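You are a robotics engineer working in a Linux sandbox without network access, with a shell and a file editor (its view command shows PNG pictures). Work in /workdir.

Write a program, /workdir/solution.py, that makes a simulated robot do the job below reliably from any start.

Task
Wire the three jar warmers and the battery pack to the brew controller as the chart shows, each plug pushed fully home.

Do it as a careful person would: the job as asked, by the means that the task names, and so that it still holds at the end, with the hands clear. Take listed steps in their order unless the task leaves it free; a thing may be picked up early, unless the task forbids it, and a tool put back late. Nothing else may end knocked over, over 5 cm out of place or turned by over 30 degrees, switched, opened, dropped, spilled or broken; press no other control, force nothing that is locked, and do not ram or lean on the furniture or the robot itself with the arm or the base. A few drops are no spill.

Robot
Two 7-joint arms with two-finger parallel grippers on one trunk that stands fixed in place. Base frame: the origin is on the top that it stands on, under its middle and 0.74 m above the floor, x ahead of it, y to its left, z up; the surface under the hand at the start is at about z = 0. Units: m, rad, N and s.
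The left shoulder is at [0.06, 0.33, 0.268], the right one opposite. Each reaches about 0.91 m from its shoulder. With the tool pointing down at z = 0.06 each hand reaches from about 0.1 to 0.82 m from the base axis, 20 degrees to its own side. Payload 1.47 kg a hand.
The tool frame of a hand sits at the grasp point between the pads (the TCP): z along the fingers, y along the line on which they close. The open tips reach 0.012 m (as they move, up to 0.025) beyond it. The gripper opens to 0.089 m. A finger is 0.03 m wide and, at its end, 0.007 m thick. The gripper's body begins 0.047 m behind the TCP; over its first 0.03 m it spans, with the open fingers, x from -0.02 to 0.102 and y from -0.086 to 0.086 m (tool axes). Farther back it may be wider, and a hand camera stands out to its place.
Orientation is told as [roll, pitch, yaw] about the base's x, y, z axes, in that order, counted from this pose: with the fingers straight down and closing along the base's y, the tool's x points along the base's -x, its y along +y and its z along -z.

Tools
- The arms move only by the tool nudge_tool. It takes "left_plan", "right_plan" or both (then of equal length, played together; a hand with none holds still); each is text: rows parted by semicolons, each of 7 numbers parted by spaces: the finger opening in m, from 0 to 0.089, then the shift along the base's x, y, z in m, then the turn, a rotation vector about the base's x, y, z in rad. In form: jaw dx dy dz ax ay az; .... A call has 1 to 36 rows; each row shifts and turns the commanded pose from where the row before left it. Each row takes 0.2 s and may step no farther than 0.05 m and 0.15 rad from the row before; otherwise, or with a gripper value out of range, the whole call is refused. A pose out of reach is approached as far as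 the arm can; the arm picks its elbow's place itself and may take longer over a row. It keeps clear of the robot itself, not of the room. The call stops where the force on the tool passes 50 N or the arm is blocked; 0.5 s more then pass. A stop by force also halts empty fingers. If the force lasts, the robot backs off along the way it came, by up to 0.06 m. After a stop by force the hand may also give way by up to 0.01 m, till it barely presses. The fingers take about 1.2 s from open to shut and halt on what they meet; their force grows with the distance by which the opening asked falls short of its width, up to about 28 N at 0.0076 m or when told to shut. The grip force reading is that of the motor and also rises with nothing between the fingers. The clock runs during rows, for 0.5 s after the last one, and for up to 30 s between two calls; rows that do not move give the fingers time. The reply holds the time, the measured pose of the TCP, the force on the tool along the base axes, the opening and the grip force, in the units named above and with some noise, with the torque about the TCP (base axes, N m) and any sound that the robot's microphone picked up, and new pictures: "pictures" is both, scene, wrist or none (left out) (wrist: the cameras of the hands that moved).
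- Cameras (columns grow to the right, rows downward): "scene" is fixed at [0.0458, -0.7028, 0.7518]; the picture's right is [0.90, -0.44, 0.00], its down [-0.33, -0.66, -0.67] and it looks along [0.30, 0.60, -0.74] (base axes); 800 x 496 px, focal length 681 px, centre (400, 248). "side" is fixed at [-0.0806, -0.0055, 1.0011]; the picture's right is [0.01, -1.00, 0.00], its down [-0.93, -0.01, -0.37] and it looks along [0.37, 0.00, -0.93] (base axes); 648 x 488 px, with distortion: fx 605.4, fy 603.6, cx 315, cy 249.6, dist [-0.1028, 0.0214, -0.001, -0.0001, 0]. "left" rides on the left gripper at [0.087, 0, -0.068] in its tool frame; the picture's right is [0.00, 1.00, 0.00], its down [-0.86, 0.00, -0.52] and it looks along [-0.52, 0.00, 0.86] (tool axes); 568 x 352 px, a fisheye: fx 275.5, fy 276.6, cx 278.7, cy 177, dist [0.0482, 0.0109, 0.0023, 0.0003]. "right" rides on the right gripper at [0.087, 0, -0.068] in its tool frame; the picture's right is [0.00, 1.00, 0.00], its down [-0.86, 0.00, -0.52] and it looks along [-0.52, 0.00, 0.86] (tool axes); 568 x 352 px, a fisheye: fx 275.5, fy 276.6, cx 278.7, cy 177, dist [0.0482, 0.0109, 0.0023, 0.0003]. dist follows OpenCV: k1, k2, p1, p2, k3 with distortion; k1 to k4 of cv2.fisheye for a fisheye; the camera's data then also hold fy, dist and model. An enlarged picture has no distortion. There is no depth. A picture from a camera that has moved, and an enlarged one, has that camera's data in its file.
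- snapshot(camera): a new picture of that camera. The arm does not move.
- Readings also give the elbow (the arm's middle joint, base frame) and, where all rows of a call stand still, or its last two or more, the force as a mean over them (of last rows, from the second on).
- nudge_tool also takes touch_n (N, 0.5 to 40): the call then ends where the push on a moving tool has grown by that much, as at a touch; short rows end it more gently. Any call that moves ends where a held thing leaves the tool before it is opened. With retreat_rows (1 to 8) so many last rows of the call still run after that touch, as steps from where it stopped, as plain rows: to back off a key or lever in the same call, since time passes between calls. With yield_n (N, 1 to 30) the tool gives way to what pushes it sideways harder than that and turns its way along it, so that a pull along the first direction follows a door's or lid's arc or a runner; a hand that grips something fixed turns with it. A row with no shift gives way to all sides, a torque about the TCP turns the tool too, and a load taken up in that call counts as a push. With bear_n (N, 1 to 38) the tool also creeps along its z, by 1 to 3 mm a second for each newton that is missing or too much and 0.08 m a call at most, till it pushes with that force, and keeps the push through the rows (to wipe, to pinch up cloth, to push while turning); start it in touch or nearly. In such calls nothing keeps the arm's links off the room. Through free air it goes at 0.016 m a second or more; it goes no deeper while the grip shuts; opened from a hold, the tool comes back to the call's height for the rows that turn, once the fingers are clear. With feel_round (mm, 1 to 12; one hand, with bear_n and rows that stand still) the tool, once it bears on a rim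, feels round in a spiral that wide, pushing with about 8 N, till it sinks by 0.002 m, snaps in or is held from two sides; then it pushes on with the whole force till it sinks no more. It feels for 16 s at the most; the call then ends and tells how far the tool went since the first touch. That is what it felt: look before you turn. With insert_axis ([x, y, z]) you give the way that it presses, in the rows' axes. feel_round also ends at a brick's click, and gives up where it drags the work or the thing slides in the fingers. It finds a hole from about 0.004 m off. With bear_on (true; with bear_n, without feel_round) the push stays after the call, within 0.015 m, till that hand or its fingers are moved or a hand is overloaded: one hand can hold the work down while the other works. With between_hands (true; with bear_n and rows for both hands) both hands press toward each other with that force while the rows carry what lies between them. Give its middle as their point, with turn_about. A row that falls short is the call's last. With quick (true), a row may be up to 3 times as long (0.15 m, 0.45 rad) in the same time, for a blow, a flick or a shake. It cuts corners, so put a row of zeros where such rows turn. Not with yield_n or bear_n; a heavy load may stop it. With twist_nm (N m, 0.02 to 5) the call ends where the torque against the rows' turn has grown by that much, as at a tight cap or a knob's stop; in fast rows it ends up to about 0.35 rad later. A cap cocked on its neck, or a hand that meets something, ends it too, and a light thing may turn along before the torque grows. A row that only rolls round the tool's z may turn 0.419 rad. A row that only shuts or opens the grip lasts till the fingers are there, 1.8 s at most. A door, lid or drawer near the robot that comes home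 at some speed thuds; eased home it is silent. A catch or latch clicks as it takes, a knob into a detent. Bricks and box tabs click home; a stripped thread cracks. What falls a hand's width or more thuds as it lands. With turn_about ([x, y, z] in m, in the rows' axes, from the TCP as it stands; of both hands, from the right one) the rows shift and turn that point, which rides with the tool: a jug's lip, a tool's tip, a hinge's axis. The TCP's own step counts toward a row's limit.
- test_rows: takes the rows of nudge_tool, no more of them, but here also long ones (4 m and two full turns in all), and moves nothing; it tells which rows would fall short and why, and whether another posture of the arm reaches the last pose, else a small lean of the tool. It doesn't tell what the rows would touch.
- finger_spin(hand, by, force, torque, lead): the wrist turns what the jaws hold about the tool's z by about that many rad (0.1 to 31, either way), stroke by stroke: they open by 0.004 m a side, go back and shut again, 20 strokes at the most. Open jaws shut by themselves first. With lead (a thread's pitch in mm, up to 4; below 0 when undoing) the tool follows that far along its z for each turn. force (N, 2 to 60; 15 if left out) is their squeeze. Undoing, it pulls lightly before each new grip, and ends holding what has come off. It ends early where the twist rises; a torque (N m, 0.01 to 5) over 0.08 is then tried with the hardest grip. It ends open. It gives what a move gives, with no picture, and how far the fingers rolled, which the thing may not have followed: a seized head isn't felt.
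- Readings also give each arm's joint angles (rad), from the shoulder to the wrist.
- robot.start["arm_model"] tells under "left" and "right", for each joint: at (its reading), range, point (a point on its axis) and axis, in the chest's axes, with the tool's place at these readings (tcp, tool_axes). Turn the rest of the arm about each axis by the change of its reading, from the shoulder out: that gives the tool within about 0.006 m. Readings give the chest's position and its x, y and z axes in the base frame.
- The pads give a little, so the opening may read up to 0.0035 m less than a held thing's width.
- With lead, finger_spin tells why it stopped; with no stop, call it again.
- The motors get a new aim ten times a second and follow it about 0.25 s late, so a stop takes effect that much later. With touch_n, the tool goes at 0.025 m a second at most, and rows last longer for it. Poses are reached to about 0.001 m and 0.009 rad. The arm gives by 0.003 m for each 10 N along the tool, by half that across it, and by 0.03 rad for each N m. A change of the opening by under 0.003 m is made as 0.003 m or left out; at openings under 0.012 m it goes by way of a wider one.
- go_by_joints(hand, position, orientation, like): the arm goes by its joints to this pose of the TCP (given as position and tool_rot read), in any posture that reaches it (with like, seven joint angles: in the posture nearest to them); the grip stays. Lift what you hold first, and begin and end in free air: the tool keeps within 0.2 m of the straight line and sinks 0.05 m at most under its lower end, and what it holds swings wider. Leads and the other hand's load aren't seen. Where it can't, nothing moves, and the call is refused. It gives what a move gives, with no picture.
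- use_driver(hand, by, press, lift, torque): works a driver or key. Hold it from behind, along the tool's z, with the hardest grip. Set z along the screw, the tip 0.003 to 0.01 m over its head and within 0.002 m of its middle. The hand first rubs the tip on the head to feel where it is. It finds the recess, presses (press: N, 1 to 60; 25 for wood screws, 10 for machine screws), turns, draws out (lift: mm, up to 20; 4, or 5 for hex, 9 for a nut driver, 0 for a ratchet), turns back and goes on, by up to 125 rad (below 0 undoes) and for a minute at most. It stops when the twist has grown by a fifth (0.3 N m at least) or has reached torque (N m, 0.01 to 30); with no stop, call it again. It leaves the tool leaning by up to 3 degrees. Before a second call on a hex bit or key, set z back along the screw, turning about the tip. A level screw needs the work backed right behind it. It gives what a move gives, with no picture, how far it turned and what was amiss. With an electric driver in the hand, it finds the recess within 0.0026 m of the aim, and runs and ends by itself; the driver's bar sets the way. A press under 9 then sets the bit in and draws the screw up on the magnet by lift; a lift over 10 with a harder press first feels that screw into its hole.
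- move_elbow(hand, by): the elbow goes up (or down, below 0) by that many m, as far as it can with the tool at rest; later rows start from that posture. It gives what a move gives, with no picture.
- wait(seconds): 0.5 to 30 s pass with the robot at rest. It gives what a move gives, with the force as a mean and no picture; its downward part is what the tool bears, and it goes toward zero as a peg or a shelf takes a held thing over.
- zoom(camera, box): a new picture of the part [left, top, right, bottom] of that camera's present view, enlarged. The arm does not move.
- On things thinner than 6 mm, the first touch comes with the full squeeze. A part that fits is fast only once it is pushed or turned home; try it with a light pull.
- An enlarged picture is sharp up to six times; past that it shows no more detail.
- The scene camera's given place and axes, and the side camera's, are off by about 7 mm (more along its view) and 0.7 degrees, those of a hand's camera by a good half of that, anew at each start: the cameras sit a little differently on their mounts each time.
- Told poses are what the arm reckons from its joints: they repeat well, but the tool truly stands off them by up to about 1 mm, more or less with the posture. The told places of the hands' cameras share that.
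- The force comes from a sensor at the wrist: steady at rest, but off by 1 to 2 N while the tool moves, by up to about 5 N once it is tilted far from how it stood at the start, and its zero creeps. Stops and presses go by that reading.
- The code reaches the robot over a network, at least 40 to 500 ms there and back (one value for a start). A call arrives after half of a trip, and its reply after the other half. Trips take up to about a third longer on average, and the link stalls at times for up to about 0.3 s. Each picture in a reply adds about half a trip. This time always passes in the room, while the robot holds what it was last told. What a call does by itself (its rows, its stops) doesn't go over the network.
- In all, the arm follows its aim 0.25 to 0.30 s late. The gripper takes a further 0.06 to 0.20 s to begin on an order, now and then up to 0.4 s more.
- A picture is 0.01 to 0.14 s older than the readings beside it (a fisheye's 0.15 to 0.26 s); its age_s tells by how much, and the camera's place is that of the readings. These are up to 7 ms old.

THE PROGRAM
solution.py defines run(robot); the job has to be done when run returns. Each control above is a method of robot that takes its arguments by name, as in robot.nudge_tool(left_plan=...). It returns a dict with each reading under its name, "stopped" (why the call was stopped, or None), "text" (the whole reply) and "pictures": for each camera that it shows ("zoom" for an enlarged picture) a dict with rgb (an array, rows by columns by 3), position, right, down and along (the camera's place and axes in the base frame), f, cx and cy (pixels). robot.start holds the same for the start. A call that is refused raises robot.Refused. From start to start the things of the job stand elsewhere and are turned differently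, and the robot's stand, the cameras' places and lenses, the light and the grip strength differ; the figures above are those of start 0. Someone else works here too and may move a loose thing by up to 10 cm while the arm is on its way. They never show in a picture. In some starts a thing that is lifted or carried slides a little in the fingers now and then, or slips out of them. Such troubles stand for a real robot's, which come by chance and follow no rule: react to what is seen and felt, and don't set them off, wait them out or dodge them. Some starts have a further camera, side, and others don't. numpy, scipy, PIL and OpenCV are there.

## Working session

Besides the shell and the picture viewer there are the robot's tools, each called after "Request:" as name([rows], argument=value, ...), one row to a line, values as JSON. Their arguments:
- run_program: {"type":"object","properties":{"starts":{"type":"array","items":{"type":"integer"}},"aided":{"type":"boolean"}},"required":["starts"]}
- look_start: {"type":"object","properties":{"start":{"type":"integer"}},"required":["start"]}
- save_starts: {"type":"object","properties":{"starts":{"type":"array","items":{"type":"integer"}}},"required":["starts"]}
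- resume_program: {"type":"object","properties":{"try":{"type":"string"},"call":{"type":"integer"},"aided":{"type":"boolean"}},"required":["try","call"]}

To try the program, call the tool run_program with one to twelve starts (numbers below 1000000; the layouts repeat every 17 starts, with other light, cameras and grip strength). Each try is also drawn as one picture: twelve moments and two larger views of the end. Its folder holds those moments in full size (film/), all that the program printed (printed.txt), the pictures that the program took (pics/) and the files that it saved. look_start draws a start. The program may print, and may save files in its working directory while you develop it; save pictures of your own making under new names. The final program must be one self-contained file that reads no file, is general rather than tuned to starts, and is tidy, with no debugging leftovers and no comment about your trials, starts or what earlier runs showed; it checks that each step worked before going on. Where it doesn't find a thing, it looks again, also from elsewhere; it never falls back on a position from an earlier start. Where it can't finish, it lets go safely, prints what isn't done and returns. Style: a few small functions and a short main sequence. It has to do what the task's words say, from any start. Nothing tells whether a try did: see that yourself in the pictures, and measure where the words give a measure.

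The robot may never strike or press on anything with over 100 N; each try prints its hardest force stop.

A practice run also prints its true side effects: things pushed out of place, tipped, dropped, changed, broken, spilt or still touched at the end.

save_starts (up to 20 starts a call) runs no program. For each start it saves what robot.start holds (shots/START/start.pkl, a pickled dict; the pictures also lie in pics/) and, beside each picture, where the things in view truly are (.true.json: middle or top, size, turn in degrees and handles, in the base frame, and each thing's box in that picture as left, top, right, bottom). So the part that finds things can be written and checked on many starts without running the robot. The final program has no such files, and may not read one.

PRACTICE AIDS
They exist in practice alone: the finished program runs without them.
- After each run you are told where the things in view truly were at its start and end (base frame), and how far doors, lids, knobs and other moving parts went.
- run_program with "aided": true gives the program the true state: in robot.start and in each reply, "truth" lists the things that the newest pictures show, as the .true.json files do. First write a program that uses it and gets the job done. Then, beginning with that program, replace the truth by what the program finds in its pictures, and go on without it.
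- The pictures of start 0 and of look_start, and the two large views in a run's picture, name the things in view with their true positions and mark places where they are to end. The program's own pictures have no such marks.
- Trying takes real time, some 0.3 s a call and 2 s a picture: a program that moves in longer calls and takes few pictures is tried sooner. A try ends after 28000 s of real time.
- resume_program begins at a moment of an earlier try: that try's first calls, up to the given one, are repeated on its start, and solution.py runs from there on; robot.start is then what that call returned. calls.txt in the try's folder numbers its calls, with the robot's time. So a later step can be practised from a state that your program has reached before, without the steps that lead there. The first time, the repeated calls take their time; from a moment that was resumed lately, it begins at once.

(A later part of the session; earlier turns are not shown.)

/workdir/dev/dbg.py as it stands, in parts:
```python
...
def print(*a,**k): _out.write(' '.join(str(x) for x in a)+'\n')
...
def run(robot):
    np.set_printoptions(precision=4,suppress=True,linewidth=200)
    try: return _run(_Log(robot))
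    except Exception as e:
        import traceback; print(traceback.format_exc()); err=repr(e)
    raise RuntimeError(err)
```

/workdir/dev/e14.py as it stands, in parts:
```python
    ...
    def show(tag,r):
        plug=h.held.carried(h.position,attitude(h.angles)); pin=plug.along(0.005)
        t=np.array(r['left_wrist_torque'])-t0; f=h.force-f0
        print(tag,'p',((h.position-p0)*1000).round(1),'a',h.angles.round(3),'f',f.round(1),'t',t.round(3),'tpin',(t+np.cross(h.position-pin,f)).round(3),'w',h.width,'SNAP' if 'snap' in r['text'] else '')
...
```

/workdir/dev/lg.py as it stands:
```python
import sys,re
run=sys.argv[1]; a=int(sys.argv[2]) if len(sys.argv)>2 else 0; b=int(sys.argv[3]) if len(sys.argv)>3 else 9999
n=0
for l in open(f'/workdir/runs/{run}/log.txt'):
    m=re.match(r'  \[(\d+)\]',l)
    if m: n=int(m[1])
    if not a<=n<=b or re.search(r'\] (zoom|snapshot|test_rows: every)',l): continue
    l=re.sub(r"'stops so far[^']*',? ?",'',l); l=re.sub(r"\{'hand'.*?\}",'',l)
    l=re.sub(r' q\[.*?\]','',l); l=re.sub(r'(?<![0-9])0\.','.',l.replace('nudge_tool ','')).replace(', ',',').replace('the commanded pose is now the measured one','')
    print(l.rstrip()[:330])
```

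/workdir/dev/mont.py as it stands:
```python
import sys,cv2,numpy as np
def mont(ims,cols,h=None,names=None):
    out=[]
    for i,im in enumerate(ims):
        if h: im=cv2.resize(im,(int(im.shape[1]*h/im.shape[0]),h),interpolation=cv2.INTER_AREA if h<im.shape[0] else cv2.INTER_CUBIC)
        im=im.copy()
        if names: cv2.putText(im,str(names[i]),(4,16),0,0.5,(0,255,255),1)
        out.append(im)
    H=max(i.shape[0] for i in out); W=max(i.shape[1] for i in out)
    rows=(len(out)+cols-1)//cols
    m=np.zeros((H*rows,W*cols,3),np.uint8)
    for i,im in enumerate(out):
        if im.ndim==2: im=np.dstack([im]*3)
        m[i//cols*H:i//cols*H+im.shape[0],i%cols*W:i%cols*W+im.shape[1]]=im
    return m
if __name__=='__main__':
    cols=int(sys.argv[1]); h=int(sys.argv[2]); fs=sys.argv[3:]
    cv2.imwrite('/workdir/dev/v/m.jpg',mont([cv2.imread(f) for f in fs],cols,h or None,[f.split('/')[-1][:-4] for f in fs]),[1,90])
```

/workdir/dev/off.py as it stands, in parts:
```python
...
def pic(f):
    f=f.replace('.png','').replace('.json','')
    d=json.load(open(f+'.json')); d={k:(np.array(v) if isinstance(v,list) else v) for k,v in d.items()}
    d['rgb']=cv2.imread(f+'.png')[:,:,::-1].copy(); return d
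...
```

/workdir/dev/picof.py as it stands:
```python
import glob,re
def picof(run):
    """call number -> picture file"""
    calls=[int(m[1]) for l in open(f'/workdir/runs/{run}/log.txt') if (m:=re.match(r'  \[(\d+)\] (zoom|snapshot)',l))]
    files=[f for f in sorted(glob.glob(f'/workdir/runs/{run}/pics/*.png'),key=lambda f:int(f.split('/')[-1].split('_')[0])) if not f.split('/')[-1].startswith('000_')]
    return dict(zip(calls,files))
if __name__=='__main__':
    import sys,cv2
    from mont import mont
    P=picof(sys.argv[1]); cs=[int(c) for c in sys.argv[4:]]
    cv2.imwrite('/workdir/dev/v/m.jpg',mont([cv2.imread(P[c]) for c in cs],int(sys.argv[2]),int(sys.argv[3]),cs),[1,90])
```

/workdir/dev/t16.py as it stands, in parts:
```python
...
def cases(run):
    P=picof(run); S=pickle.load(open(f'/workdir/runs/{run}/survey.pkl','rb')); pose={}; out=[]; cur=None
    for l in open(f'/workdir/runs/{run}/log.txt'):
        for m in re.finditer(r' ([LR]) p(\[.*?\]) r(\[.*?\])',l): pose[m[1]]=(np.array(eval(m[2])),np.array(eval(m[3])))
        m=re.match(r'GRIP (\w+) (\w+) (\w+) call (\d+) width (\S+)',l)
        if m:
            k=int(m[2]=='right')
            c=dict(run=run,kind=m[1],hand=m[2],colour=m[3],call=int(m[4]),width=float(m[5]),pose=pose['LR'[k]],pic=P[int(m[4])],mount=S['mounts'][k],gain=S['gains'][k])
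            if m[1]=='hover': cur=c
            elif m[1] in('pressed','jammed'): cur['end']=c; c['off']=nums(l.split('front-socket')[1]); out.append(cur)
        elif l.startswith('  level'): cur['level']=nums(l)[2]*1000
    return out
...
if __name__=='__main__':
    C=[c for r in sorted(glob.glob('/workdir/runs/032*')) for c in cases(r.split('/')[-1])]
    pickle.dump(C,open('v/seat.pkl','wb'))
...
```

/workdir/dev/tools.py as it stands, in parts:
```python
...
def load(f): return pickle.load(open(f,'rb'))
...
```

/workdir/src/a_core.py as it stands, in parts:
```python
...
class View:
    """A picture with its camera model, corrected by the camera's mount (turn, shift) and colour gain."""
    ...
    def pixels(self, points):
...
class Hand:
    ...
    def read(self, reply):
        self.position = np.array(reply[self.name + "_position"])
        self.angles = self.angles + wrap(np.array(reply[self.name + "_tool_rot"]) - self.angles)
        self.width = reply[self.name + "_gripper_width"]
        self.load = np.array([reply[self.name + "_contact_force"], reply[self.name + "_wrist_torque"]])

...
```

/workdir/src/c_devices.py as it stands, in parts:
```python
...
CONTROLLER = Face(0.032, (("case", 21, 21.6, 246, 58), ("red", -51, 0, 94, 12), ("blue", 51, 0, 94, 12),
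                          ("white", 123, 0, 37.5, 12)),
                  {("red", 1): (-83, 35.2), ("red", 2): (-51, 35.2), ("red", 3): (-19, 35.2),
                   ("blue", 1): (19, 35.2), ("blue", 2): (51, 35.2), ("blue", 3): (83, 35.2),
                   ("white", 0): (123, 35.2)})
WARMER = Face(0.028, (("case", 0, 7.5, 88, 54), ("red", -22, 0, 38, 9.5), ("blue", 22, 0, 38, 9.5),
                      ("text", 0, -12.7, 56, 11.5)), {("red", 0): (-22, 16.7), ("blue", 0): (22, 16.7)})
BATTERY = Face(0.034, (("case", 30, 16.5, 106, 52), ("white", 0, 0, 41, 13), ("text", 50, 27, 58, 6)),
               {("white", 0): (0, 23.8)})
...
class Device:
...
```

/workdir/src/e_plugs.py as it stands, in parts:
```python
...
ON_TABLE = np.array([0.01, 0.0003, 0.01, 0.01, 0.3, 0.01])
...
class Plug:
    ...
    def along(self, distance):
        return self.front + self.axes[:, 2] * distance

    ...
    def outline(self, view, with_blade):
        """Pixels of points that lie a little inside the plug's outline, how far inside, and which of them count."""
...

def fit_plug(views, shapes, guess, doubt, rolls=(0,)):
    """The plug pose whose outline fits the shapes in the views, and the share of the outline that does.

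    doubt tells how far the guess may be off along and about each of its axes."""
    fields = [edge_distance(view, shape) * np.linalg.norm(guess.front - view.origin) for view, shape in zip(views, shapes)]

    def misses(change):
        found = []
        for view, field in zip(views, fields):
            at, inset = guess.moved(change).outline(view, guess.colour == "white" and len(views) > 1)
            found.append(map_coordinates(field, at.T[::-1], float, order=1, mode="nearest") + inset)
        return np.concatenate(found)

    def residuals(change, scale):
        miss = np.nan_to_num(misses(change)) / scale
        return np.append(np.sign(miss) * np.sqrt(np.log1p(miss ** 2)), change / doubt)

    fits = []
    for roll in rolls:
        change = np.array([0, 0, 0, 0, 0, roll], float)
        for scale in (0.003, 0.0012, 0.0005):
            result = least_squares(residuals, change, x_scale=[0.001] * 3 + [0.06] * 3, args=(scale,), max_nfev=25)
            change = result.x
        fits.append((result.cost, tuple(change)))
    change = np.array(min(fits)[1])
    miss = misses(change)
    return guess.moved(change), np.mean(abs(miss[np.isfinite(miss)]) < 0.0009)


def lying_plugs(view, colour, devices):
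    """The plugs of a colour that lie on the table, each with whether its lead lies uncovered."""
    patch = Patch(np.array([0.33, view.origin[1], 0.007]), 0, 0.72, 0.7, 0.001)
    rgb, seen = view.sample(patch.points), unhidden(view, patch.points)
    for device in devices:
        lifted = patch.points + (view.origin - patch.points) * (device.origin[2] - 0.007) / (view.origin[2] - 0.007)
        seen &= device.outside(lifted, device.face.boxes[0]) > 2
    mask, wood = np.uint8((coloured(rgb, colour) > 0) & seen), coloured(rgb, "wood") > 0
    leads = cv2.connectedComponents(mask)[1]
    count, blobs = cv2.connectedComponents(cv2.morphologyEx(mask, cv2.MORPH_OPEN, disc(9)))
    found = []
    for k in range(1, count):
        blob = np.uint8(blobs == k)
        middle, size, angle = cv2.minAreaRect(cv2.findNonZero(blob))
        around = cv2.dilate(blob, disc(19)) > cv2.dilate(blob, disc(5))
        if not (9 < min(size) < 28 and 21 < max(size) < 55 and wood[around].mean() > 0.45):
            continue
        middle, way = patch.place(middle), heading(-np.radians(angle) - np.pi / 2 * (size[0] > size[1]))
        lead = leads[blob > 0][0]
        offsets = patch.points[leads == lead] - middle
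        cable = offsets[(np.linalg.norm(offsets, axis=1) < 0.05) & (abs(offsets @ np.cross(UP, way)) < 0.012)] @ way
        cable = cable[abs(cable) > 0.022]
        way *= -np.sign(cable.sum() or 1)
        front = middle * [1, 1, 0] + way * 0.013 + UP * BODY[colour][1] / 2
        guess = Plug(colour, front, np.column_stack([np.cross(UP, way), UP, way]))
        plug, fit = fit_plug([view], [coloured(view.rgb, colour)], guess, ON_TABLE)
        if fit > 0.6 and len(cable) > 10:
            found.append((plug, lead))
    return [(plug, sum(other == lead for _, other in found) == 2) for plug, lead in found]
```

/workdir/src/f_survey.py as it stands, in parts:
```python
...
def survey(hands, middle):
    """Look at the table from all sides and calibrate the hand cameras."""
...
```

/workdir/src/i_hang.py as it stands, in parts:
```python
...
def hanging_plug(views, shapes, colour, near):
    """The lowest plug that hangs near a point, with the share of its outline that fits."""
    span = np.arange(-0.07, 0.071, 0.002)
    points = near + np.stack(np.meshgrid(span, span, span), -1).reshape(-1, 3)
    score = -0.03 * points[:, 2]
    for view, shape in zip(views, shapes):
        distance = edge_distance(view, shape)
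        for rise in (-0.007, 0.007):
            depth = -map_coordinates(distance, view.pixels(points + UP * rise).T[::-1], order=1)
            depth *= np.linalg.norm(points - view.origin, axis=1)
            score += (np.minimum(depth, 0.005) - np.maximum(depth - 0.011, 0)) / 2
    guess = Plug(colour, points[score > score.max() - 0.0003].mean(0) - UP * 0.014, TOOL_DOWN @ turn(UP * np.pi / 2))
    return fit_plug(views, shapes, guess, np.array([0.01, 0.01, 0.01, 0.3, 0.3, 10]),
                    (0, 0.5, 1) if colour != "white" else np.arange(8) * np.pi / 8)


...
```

View /workdir/dev/v/m.jpg

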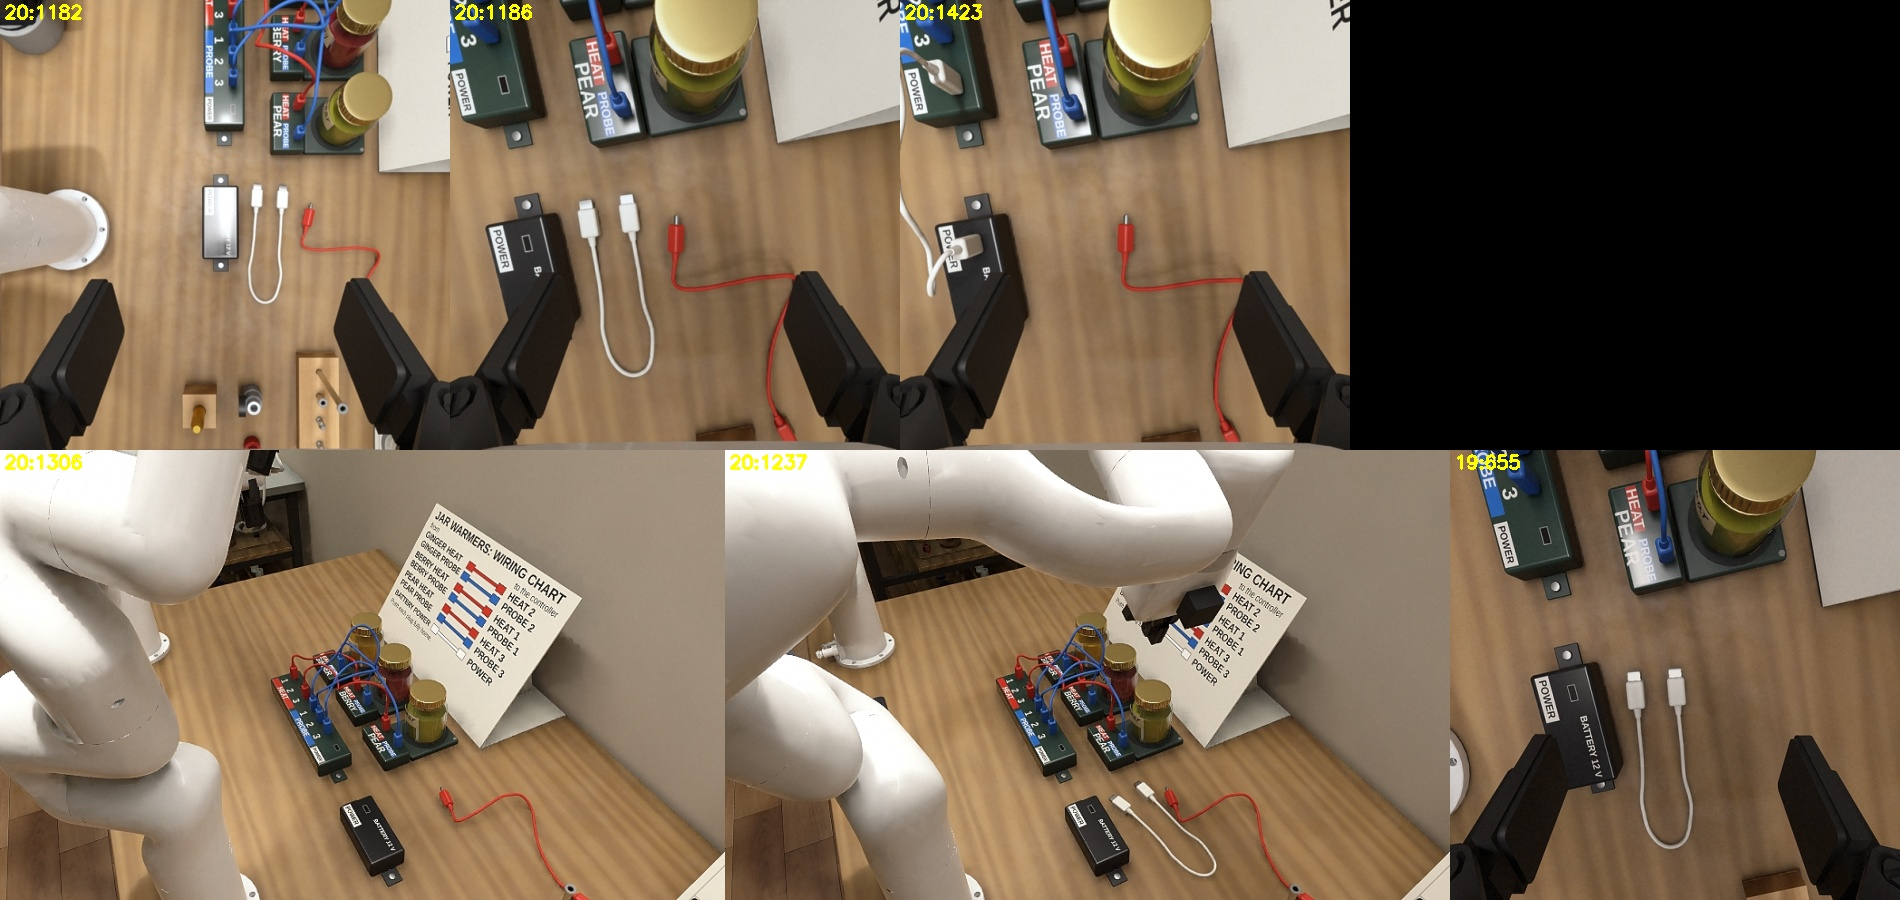

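```bash
cd /workdir/dev && cat > t17.py <<'E'
import sys,re,json,pickle
from off import *
import off
from picof import picof
def V(run,call,k):
    S=pickle.load(open(f'/workdir/runs/{run}/survey.pkl','rb'))
    return View(pic(picof(run)[call]),S['mounts'][k],S['gains'][k]),[Device(f,*d) for f,d in zip((CONTROLLER,BATTERY,WARMER,WARMER,WARMER),S['devices'])]
if __name__=='__main__':
    fp=off.fit_plug
    def spy(*a,**k):
        r=fp(*a,**k); print('    guess',a[2].front,a[2].axes[:,2],'fit',r[0].front,r[0].axes[:,2],r[1]); return r
    off.fit_plug=spy
    for run,calls,col in(('032_start120',(1182,1186,1423),'red'),('032_start120',(1254,1258),'white'),('032_start119',(651,655),'white')):
        for c in calls:
            v,ds=V(run,c,1); print(run,c); print('  ',[(p.front,u) for p,u in lying_plugs(v,col,ds)])
E
python t17.py
```

```text
032_start120 1182
    guess [ 0.4401 -0.3027  0.0065] [ 0.2169  0.9762 -0.    ] fit [ 0.4403 -0.2987  0.0065] [ 0.1826  0.9832 -0.0008] 0.7407407407407407
    guess [ 0.362  -0.6625  0.0065] [ 1.  0. -0.] fit [ 0.3621 -0.6637  0.0065] [0.9991 0.0431 0.0002] 0.44
   [(array([ 0.4403, -0.2987,  0.0065]), np.False_)]
032_start120 1186
    guess [ 0.4396 -0.3035  0.0065] [ 0.2249  0.9744 -0.    ] fit [ 0.441  -0.3005  0.0065] [ 0.238   0.9713 -0.0008] 0.5666666666666667
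   []
032_start120 1423
    guess [ 0.4411 -0.2995  0.0065] [ 0.1961  0.9806 -0.    ] fit [ 0.4401 -0.296   0.0065] [ 0.101   0.9949 -0.0019] 0.6
   []
032_start120 1254
    guess [ 0.408  -0.2626  0.0055] [-0.1961  0.9806 -0.    ] fit [ 0.4088 -0.2633  0.0055] [-0.1606  0.987  -0.0006] 0.9285714285714286
    guess [ 0.3587 -0.2692  0.0055] [-0.3162  0.9487 -0.    ] fit [ 0.3592 -0.2702  0.0055] [-0.3145  0.9492 -0.0003] 1.0
   [(array([ 0.4088, -0.2633,  0.0055]), np.True_), (array([ 0.3592, -0.2702,  0.0055]), np.True_)]
032_start120 1258
    guess [ 0.4073 -0.2615  0.0055] [-0.1961  0.9806 -0.    ] fit [ 0.4074 -0.2636  0.0055] [-0.2233  0.9747 -0.0004] 0.8333333333333334
    guess [ 0.358  -0.2696  0.0055] [-0.3162  0.9487 -0.    ] fit [ 0.3578 -0.2714  0.0055] [-0.3803  0.9249 -0.0004] 0.6785714285714286
   [(array([ 0.4074, -0.2636,  0.0055]), np.True_), (array([ 0.3578, -0.2714,  0.0055]), np.True_)]
032_start119 651
    guess [ 0.3486 -0.2969  0.0055] [ 0.156   0.9878 -0.    ] fit [ 0.3498 -0.2985  0.0055] [ 0.2338  0.9723 -0.    ] 0.7333333333333333
    guess [ 0.309  -0.2911  0.0055] [ 0.1521  0.9884 -0.    ] fit [ 0.3082 -0.2924  0.0055] [0.1142 0.9935 0.0003] 1.0
   [(array([ 0.3498, -0.2985,  0.0055]), np.True_), (array([ 0.3082, -0.2924,  0.0055]), np.True_)]
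032_start119 655
    guess [ 0.3485 -0.2966  0.0055] [ 0.1414  0.9899 -0.    ] fit [ 0.3485 -0.2995  0.0054] [ 0.1423  0.9898 -0.0002] 0.5666666666666667
    guess [ 0.3089 -0.2904  0.0055] [ 0.156   0.9878 -0.    ] fit [ 0.3097 -0.2931  0.0055] [ 0.2482  0.9687 -0.    ] 0.5714285714285714
   []
```

```bash
cd /workdir/dev && cat > t18.py <<'E'
from t17 import *
ims=[]
fp=off.fit_plug
def spy(views,shapes,guess,*a,**k):
    r=fp(views,shapes,guess,*a,**k); v=views[0]; plug=r[0]
    size,out=0.06,360
    c=v.pixels(plug.along(-0.012)); h=size/2*v.focal[0]/np.linalg.norm(plug.front-v.origin); k=out/2/h
    M=np.array([[k,0,out/2-k*c[0]],[0,k,out/2-k*c[1]]])
    im=cv2.warpAffine(np.clip(v.rgb,0,255).astype(np.uint8),M,(out,out),flags=cv2.INTER_CUBIC)
    m=np.uint8(cv2.warpAffine(shapes[0],M,(out,out))>0)
    cv2.drawContours(im,cv2.findContours(m,cv2.RETR_LIST,cv2.CHAIN_APPROX_NONE)[0],-1,(0,255,0),1)
    at,ins=plug.outline(v,False)
    for p,i in zip(at,ins):
        if np.isfinite(i): cv2.circle(im,tuple(np.round((p-c)*k+out/2).astype(int).tolist()),int(i*out/size),(0,0,255),1)
    cv2.putText(im,'%.2f'%r[1],(5,25),0,0.8,(255,255,0),2)
    ims.append(im); return r
off.fit_plug=spy
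for run,calls,col in(('032_start120',(1182,1186,1423),'red'),('032_start119',(651,655),'white')):
    for c in calls:
        v,ds=V(run,c,1); lying_plugs(v,col,ds)
show(ims,4)
E
python t18.py
```

```text
(no output)
```

View /workdir/dev/v/m.jpg

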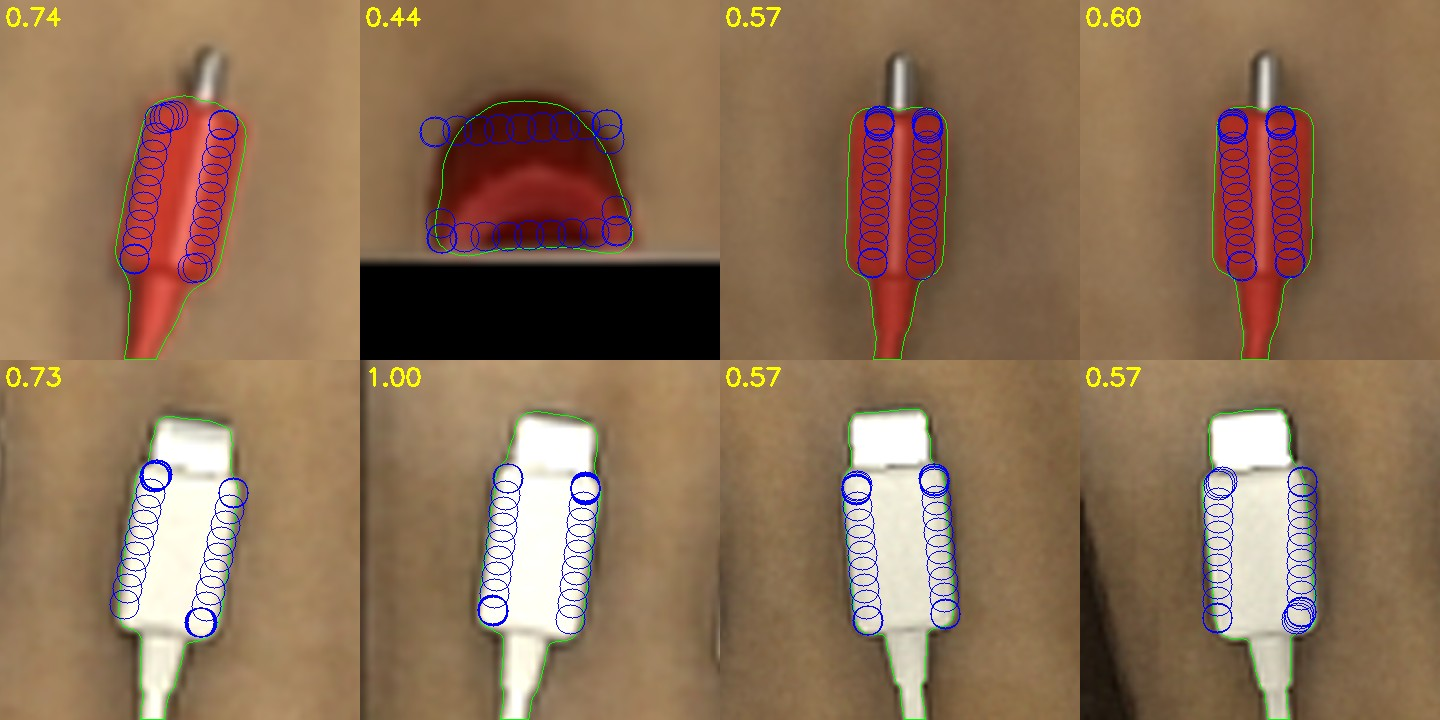

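```bash
cd /workdir && cp -r src old/src_ctx10_before && python - <<'E'
import re
p='src/e_plugs.py'; s=open(p).read()
s=s.replace('''def fit_plug(views, shapes, guess, doubt, rolls=(0,)):
    """The plug pose whose outline fits the shapes in the views, and the share of the outline that does.

    doubt tells how far the guess may be off along and about each of its axes."""''','''def fit_plug(views, shapes, guess, doubt, scales, rolls=(0,)):
    """The plug pose whose outline fits the shapes in the views, and the share of the outline that does.

    doubt tells how far the guess may be off along and about each of its axes; the fit is refined through scales."""''')
s=s.replace("for scale in (0.003, 0.0012, 0.0005):","for scale in scales:")
s=s.replace("np.mean(abs(miss[np.isfinite(miss)]) < 0.0009)","np.mean(abs(miss[np.isfinite(miss)]) < scales[-1] + 0.0004)")
s=s.replace("guess, ON_TABLE)\n        if fit > 0.6","guess, ON_TABLE, (0.003, 0.0018))\n        if fit > 0.8")
open(p,'w').write(s)
p='src/i_hang.py'; s=open(p).read()
s=s.replace('''np.array([0.01, 0.01, 0.01, 0.3, 0.3, 10]),
''','''np.array([0.01, 0.01, 0.01, 0.3, 0.3, 10]), (0.003, 0.0012, 0.0005),
''')
open(p,'w').write(s)
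E
cd dev; cat > t19.py <<'E'
from t17 import *
from multiprocessing import Pool
def job(run):
    out=[]; P=picof(run); L=open(f'/workdir/runs/{run}/log.txt').read()
    looks=[]
    for m in re.finditer(r'r\[[-0-9.]+, 0\.5[45]\d?, 1\.5\d+\].*\n  \[(\d+)\] zoom left\n  \[(\d+)\] zoom right',L): looks.append((int(m[1]),int(m[2])))
    fp=off.fit_plug
    for pair in (looks[0],looks[len(looks)//2],looks[-1]):
        for k,c in enumerate(pair):
            v,ds=V(run,c,k)
            for col in('red','blue','white'):
                def spy(*a,**kw):
                    r=fp(*a,**kw); plug=r[0]; size,o=0.07,100
                    cc=v.pixels(plug.along(-0.012)); h=size/2*v.focal[0]/np.linalg.norm(plug.front-v.origin); kk=o/2/h
                    im=cv2.warpAffine(np.clip(v.rgb,0,255).astype(np.uint8),np.array([[kk,0,o/2-kk*cc[0]],[0,kk,o/2-kk*cc[1]]]),(o,o))
                    out.append((r[1],run[-3:],c,col,plug.front,im)); return r
                off.fit_plug=spy; lying_plugs(v,col,ds)
    off.fit_plug=fp
    return out
R=sum(Pool(2).map(job,[r.split('/')[-1] for r in sorted(glob.glob('/workdir/runs/032*'))]),[])
R.sort(key=lambda r:r[0]); print(len(R),np.histogram([r[0] for r in R],np.arange(0,1.11,.1))[0])
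ims=[]
for r in R[:56]:
    im=r[5].copy(); cv2.putText(im,'%.2f%s'%(r[0],r[3][0]),(2,12),0,0.45,(255,255,0),1); ims.append(im)
show(ims,14)
E
time python t19.py
```

```text
345 [  0   0   0  15  22  10   6   1   1   2 288]
real	0m30.803s
user	0m54.794s
sys	0m2.292s
```

View /workdir/dev/v/m.jpg

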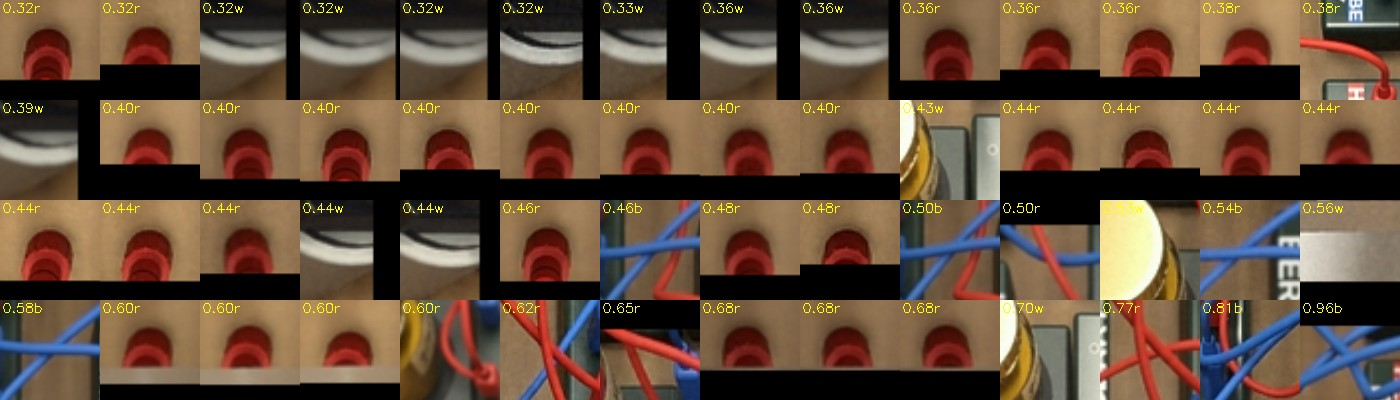

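```bash
cd /workdir && sed -i 's/if fit > 0.8 and/if fit > 0.85 and/' src/e_plugs.py && cd dev && python t17.py | cut -c1-170; cat > t20.py <<'E'
from t17 import *
ims=[]
for run,c in(('032_start122',627),('032_start126',543)):
    v=View(pic(picof(run)[c])); im=np.uint8(v.rgb).copy()
    for z in np.arange(0.1,0.8,0.1):
        for x in (0,-0.05,-0.1,-0.15):
            p=v.pixels([x,0,z]); cv2.circle(im,tuple(np.int32(p).tolist()),3,(255,0,0) if x==0 else (0,255,0),-1)
    ims.append(im)
show(ims,2)
E
python t20.py
```

```text
032_start120 1182
    guess [ 0.4401 -0.3027  0.0065] [ 0.2169  0.9762 -0.    ] fit [ 0.4408 -0.2988  0.0065] [ 0.2025  0.9793 -0.0001] 1.0
    guess [ 0.362  -0.6625  0.0065] [ 1.  0. -0.] fit [ 0.3624 -0.664   0.0065] [ 0.9995  0.0302 -0.0001] 0.72
   [(array([ 0.4408, -0.2988,  0.0065]), np.False_)]
032_start120 1186
    guess [ 0.4396 -0.3035  0.0065] [ 0.2249  0.9744 -0.    ] fit [ 0.4403 -0.3003  0.0065] [ 0.2171  0.9761 -0.0004] 1.0
   [(array([ 0.4403, -0.3003,  0.0065]), np.False_)]
032_start120 1423
    guess [ 0.4411 -0.2995  0.0065] [ 0.1961  0.9806 -0.    ] fit [ 0.4414 -0.2959  0.0065] [ 0.1703  0.9854 -0.0004] 1.0
   [(array([ 0.4414, -0.2959,  0.0065]), np.False_)]
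032_start120 1254
    guess [ 0.408  -0.2626  0.0055] [-0.1961  0.9806 -0.    ] fit [ 0.4085 -0.2629  0.0055] [-0.1833  0.9831 -0.0001] 1.0
    guess [ 0.3587 -0.2692  0.0055] [-0.3162  0.9487 -0.    ] fit [ 0.3592 -0.2701  0.0055] [-0.3194  0.9476 -0.    ] 1.0
   [(array([ 0.4085, -0.2629,  0.0055]), np.True_), (array([ 0.3592, -0.2701,  0.0055]), np.True_)]
032_start120 1258
    guess [ 0.4073 -0.2615  0.0055] [-0.1961  0.9806 -0.    ] fit [ 0.4074 -0.2629  0.0055] [-0.1969  0.9804  0.    ] 1.0
    guess [ 0.358  -0.2696  0.0055] [-0.3162  0.9487 -0.    ] fit [ 0.358  -0.2712  0.0055] [-0.3386  0.9409 -0.0001] 1.0
   [(array([ 0.4074, -0.2629,  0.0055]), np.True_), (array([ 0.358 , -0.2712,  0.0055]), np.True_)]
032_start119 651
    guess [ 0.3486 -0.2969  0.0055] [ 0.156   0.9878 -0.    ] fit [ 0.3489 -0.2985  0.0055] [0.1805 0.9836 0.    ] 1.0
    guess [ 0.309  -0.2911  0.0055] [ 0.1521  0.9884 -0.    ] fit [ 0.3083 -0.2924  0.0055] [0.1186 0.9929 0.0001] 1.0
   [(array([ 0.3489, -0.2985,  0.0055]), np.True_), (array([ 0.3083, -0.2924,  0.0055]), np.True_)]
032_start119 655
    guess [ 0.3485 -0.2966  0.0055] [ 0.1414  0.9899 -0.    ] fit [ 0.3482 -0.2994  0.0055] [ 0.1432  0.9897 -0.    ] 1.0
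    guess [ 0.3089 -0.2904  0.0055] [ 0.156   0.9878 -0.    ] fit [ 0.3087 -0.2929  0.0055] [ 0.1836  0.983  -0.    ] 1.0
   [(array([ 0.3482, -0.2994,  0.0055]), np.True_), (array([ 0.3087, -0.2929,  0.0055]), np.True_)]
```

View /workdir/dev/v/m.jpg

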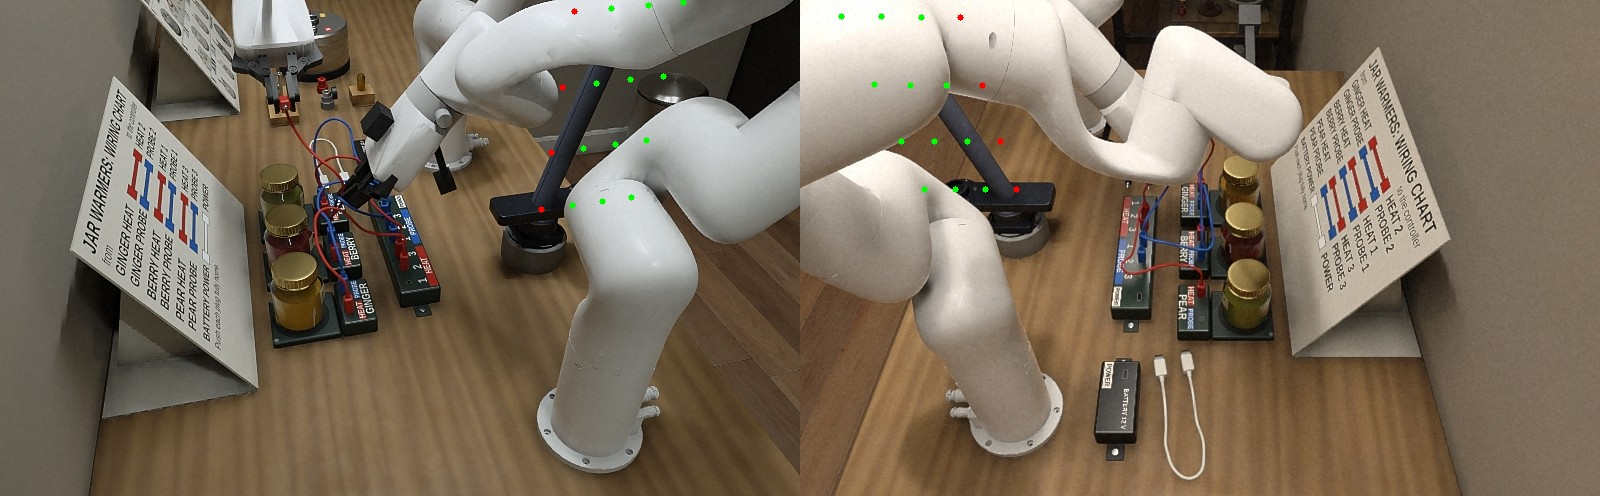

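```bash
cd /workdir && for f in runs/*/log.txt; do n=$(grep -c '^PICK' $f); k=$(grep -n 'left the tool' $f | cut -c1-130); [ -n "$k" ] && echo "$f picks=$n" && echo "$k"; done; echo; for r in 018 019 024 026 029 030 032; do echo $r runs $(ls -d runs/${r}_* | wc -l) picks $(cat runs/${r}_*/log.txt | grep -c '^PICK') catches $(cat runs/${r}_*/log.txt | grep -c '^GRIP caught'); done; grep -l 'unplug' runs/*/solution.py | head -1; cat dev/dry.py
```

```text
runs/018_start36/log.txt picks=2
214:  [174] t=393.7 nudge_tool L p[0.3883, -0.123, 0.1214] r[-0.002, -0.578, 0.004] f[-0.1, 0.3, 1.2] w0.0179/0.0 q[0.62, 0.35, 0.
215:TROUBLE a hand fell short of its goal (stopped in row 1 (right hand): the held thing left the tool; the commanded pose is now 
runs/026_start31/log.txt picks=2
508:  [344] t=813.2 nudge_tool L p[0.2458, 0.1192, 0.3121] r[0.042, -0.391, 3.063] f[-0.3, -0.5, 0.0] w0.0179/0.0 q[-1.31, 0.78, 2
runs/032_start120/log.txt picks=8
1766:  [1236] t=2348.9 nudge_tool R p[0.3961, -0.2903, 0.3415] r[0.002, 0.447, -1.625] f[1.9, 0.8, 0.2] m[-0.13, 0.27, 0.12] w0.0/

018 runs 4 picks 13 catches 25
019 runs 12 picks 43 catches 0
024 runs 12 picks 91 catches 183
026 runs 12 picks 81 catches 162
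029 runs 1 picks 0 catches 0
030 runs 7 picks 7 catches 16
032 runs 12 picks 84 catches 181
runs/019_start18/solution.py
from two import *
import two as T2
from fake import layout,LAY
import builtins
VERB=len(sys.argv)>1 and 'v' in sys.argv[1]
def dub(a,da,b,db):
    # cord length needed between two plug rears with exit directions
    best=9
    for k in (0.02,0.035,0.05):
        t=np.linspace(0,1,30)[:,None]; P=[a,a+da*k*1.5,b+db*k*1.5,b]
        c=(1-t)**3*P[0]+3*t*(1-t)**2*P[1]+3*t*t*(1-t)*P[2]+t**3*P[3]
        if k==0.035: best=np.linalg.norm(np.diff(c,axis=0),axis=1).sum()
    return best
def twist(A,B):
    a,b,da,db=A.along(-.037),B.along(-.037),-A.axes[:,2],-B.axes[:,2]; t=np.linspace(0,1,80)[:,None]
    for k in np.arange(0.04,0.3,0.005):
        P=[a,a+da*k,b+db*k,b]; c=(1-t)**3*P[0]+3*t*(1-t)**2*P[1]+3*t*t*(1-t)*P[2]+t**3*P[3]
        if np.linalg.norm(np.diff(c,axis=0),axis=1).sum()>0.296: break
    T=np.vstack([da,unit(np.diff(c,axis=0)),-db]); x=A.axes[:,0].copy()
    for u,v in zip(T,T[1:]): x=x-(x@v)/(1+u@v)*(u+v)
    return np.arctan2(x@B.axes[:,1],x@B.axes[:,0])
class Bot:
    def __init__(s):
        s.q={};s.p={};s.R={};s.w={1:.089,-1:.089};s.hands=[];s.posts=None;s.anchor=None;s.t=0;s.worst={}
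        for d in(1,-1): s.place(d,np.array([.33,.3*d,.36]),attitude(UP*d*np.pi/2),np.array([0.1,-0.7,0,2.3,0,1.55,-1.45]))
        pc=pic('/workdir/shots/0/pics/000_left'); s.start=s.rep()|dict(pictures=dict(left=pc,right=pc))
    def place(s,d,p,R,q):
        s.p[d],s.R[d]=p,R; s.q[d],ok=KIN[d].ik(p,R,q); return ok
    def rep(s):
        r=dict(stopped=None,text='snap')
        for d,n in((1,'left'),(-1,'right')):
            r|={n+'_position':s.p[d],n+'_tool_rot':Rotation.from_matrix(s.R[d]@TOOL_DOWN).as_euler('xyz'),n+'_gripper_width':s.w[d],n+'_contact_force':[0,0,0],n+'_wrist_torque':[0,0,0]}
        return r
    def go_by_joints(s,hand,position,orientation,like):
        s.place(1 if hand=='left' else -1,np.array(position),attitude(orientation),np.array(like,float)); return s.rep()
    def wait(s,seconds): s.t+=seconds; return s.rep()
    def snapshot(s,camera): pass
    def test_rows(s,**k): return dict(text='')
    def nudge_tool(s,**k):
        import inspect
        fr=[f for f in inspect.stack() if f.function not in('nudge_tool','move','go','grip')][0]; name=f'{fr.function}:{fr.lineno}'
        rows={d:np.array([[float(x) for x in r.split()] for r in k[n+'_plan'].split(';')]) for d,n in((1,'left'),(-1,'right')) if n+'_plan' in k}
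        N=len(next(iter(rows.values()))); s.t+=N*.2+.8; gap=(9,);bad=set();cord=0;room=9;sing=9
        for i in range(N):
            for d,r in rows.items():
                s.w[d]=max(r[i,0],0.013)
                if np.linalg.norm(r[i,1:4])>.05 or np.linalg.norm(r[i,4:])>.15: bad.add('row')
                if not s.place(d,s.p[d]+r[i,1:4],turn(r[i,4:])@s.R[d],s.q[d]): bad.add(d)
                pp,_,P,A=KIN[d].fk(s.q[d]); sing=min(sing,np.linalg.svd(np.r_[np.cross(A,pp-P).T,0.3*A.T],compute_uv=False)[-1])
                if d in bad: bad|={'j%d'%(j+1) for j in range(7) if min(abs(s.q[d][j]-KIN[d].lim[j]))<0.01}
            if i%2 and i<N-1: continue
            a,b=spheres(1,s.q[1],s.w[1]),spheres(-1,s.q[-1],s.w[-1])
            D=np.linalg.norm(a[:,None,:3]-b[None,:,:3],axis=2)-a[:,None,3]-b[None,:,3]; x,y=np.unravel_index(D.argmin(),D.shape)
            gap=min(gap,(round(float(D.min()),3),NM[int(a[x,4])],NM[int(b[y,4])]))
            ends=[h.held.carried(s.p[h.side],s.R[h.side]) for h in s.hands if h.held]+([s.anchor] if s.anchor else [])
            if len(ends)==2:
                tw=twist(*ends)
                if getattr(s,'tw0',None) is None: s.tw=0
                else: s.tw+=(tw-s.tw0+np.pi/2)%np.pi-np.pi/2
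                s.tw0=tw
            else: s.tw0=None
            if len(ends)==2: cord=max(cord,dub(ends[0].along(-.037),-ends[0].axes[:,2],ends[1].along(-.037),-ends[1].axes[:,2]))
            for d in rows: room=min(room,clearance((s.p[d],Rotation.from_matrix(s.R[d]@TOOL_DOWN).as_euler('xyz')),s.posts))
        flag=name.startswith('ph') and 'w' in sys.argv[1] or gap[0]<0.03 or bad or cord>0.295 or room<0.006 or sing<0.04
        if (flag or VERB) and not getattr(s,'mute',0): builtins.print('    ',name,'gap',gap,'cord %.3f room %.3f sv %.3f'%(cord,room,sing),bad or '','T',round(np.degrees(getattr(s,'tw',0))))
        return s.rep()
def print(*a): pass
def note_grip(*a): pass
def note_catch(*a): pass
import off
G=off.__dict__
Hand.look=lambda *a,**k:None
def _grip(h,held): h.go(jaw=0); h.held=held
Hand.grip=_grip
G.update(print=print,note_grip=note_grip,note_catch=note_catch,changed=lambda *a:None)
def hp(views,shapes,colour,near):
    holder=[h for h in bot.hands if h.held][0]; yaw=holder.angles[2]+np.pi/2*holder.held.quarters()
    return Plug(colour,HANG+[0.01,0,0.005],turn(UP*yaw)@TOOL_DOWN@turn(UP*np.pi/2)),1
G['hanging_plug']=hp
def fpick(room,colour):
    h=room.hands[1 if colour=='white' else PK]; plug=Plug(colour,np.array([.36,.22*h.side+room.middle,.007]),np.column_stack([[h.side,0,0],UP,[0,-h.side,0]]))
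    (p,a),held=pick_pose(h,plug,TILTS[NW%3]); h.go(p*[1,1,0]+UP*0.5,a,0); h.held=held; return h
TILTS=(0.45,0.05,-0.35)
G['pick']=fpick
Hand.fits=lambda *a:True
def ph(room,step):
    hand=step.hand; ways=ways_in(room,step); (VERB or len(ways)<2) and builtins.print("      ways",[tuple(np.round(w[:2]*1000).astype(int).tolist()) for w in ways]); carry(step,ways[0])
    hand.go(*upright(hand.held,step.socket,step.yaw)); pl=hand.held.carried(hand.position,attitude(hand.angles))
    bot.anchor=None if bot.anchor else pl
    return hand.held,hand.position,hand.angles
G['press_home']=ph
G['print']=lambda *a: builtins.print(' ',*a[1:],round(bot.t)) if a[0] in('WIRE','TROUBLE') else None
import os
if 'WOFF' in os.environ: G['WOFF']=eval(os.environ['WOFF'])
Bot.n=0; Bot.Refused=ValueError
for X0,Y0 in [LAY[int(c)] for c in sys.argv[1] if c.isdigit()]:
    bot=Bot(); hands=[Hand(bot,'left'),Hand(bot,'right')]; bot.hands=hands; hands[0].other,hands[1].other=hands[::-1]
    ds,wires=layout(X0,Y0); room=Room(hands,ds); bot.posts=list(room.posts); rank=planner(hands,wires,list(room.posts)); done=frozenset()
    builtins.print('LAYOUT',X0,Y0); PK=0; NW=0
    while rank(done):
        for h in hands: h.rest()
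        if 'w' in sys.argv[1]:
            while rank(done)[0][1].colour!='white': w=rank(done)[0][1]; done|={w}; room.posts+=[plug_post(s) for s in w.sockets]
            builtins.print('  after',len(done)); opts=rank(done)
            if 'PLAN' in os.environ:
                w=opts[0][1]; opts=[(0,w,[Step(w.sockets[e],hands[h],np.radians(y),abs(y)//90%2) for e,h,y in eval(os.environ['PLAN'])])]
            lay_wire(room,opts); break
        done|={lay_wire(room,rank(done))}; PK=1-PK; NW+=1
        if 'o' in sys.argv[1] and NW==3: break
```

```bash
cd /workdir && python dev/lg.py 018_start36 160 175 | cut -c1-230; python dev/lg.py 026_start31 338 345 | cut -c1-300; grep -c 'slipped' runs/0{19,24,26,30,32}_*/log.txt | grep -v ':0'
```

```text
GRIP hover left blue call 161 width .0128 truth ([-94.3,-38.8,-13.0],(-20.0,1)) ('front-socket',[-1.1,-.6,17.1])
  [162] t=378.8 L p[.4025,-.1228,.072] r[.002,-.581,.002] f[.1,.7,2.1] w.0128/28.5 {'touch_n': 7} ["stopped in row 10 (left hand): the force on the tool changed by as much as was asked; the commanded pose now lies on the row's lin
touched [-.0008 -.0002  .012 ] [.1 .7 2.1]
  [163] t=380.0 L p[.4025,-.1229,.072] r[.002,-.583,.002] f[-.9,1.9,5.7] w.0128/27.6
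pushed .002 [-.0008 -.0003  .012 ] [-.9  1.9  5.7] False
  [164] t=381.2 L p[.4026,-.1229,.072] r[.004,-.581,.0] f[-3.3,3.5,9.9] w.0128/27.5
pushed .004 [-.0007 -.0003  .012 ] [-3.3  3.5  9.9] False
  [165] t=382.6 L p[.4026,-.1229,.0719] r[.004,-.583,.0] f[-4.4,5.6,13.8] w.0128/27.3
pushed .006 [-.0007 -.0003  .0119] [-4.4  5.6 13.8] False
  [166] t=383.8 L p[.4027,-.1231,.0719] r[.009,-.583,-.002] f[-7.0,8.5,18.2] w.0128/28.1
pushed .008 [-.0006 -.0005  .0119] [-7.   8.5 18.2] False
  [167] t=385.1 L p[.4028,-.1232,.0718] r[.009,-.583,.0] f[-8.0,10.2,21.9] w.0131/27.8
pushed .01 [-.0005 -.0006  .0118] [-8.  10.2 21.9] False
  [168] t=386.3 L p[.403,-.1232,.0718] r[.007,-.583,.002] f[-8.6,10.3,24.9] w.0131/28.0
pushed .012 [-.0003 -.0006  .0118] [-8.6 10.3 24.9] False
  [169] t=387.6 L p[.4037,-.123,.0714] r[.007,-.585,.0] f[-9.1,11.3,26.6] w.0131/28.0
pushed .014 [ .0004 -.0004  .0114] [-9.1 11.3 26.6] False
  [170] t=389.1 L p[.4038,-.1231,.0723] r[-.002,-.579,.005] f[.1,.2,1.2] w.0128/27.9 {'touch_n': 40}
GRIP pressed left blue call 171 width .0128 truth ([-96.0,-38.9,-8.1],(-21.0,0)) ('front-socket',[.5,-.5,12.3])
  [172] t=390.9 L p[.4038,-.1229,.0719] r[-.002,-.579,.004] f[.0,.0,1.6] w.0179/.3
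  [173] t=392.9 L p[.3882,-.1229,.1215] r[-.002,-.578,.004] f[.0,.3,1.1] w.0179/.0
  [174] t=393.7 L p[.3883,-.123,.1214] r[-.002,-.578,.004] f[-.1,.3,1.2] w.0179/.0  ['stopped in row 1 (right hand): the held thing left the tool; ']
TROUBLE a hand fell short of its goal (stopped in row 1 (right hand): the held thing left the tool; )
GRIP jammed left white call 338 width .012 truth None ('front-socket',[-1.4,1.0,4.7])
  [339] t=799.8 L p[.2155,-.2319,.1026] r[.087,-.81,-1.627] f[.1,-.2,-.2] w.012/28.3
TROUBLE a plug would not go home 339
  [341] t=801.4 L p[.2155,-.2319,.1025] r[.085,-.81,-1.625] f[-.2,-.2,-.2] w.0179/.4
  [342] t=803.4 L p[.2161,-.2317,.1522] r[.085,-.81,-1.625] f[-.3,-.8,-.7] w.0179/.1
  [343] t=806.6 L p[.1562,-.1811,.2599] r[.089,-.812,-1.628] f[-.2,-.1,-.7] w.0179/.5
  [344] t=813.2 L p[.2458,.1192,.3121] r[.042,-.391,3.063] f[-.3,-.5,.0] w.0179/.0  ['heard: thud,thud','stopped in row 30 (right hand): the held thing left the tool; ']
a plug slipped out of the right hand
  [345] t=814.9 R p[.2697,-.2625,.3122] r[.0,1.051,-1.569] f[-.3,-.3,-.3] w.0368/.1
runs/024_start24/log.txt:1
runs/024_start36/log.txt:1
runs/026_start31/log.txt:1
runs/032_start120/log.txt:1
```

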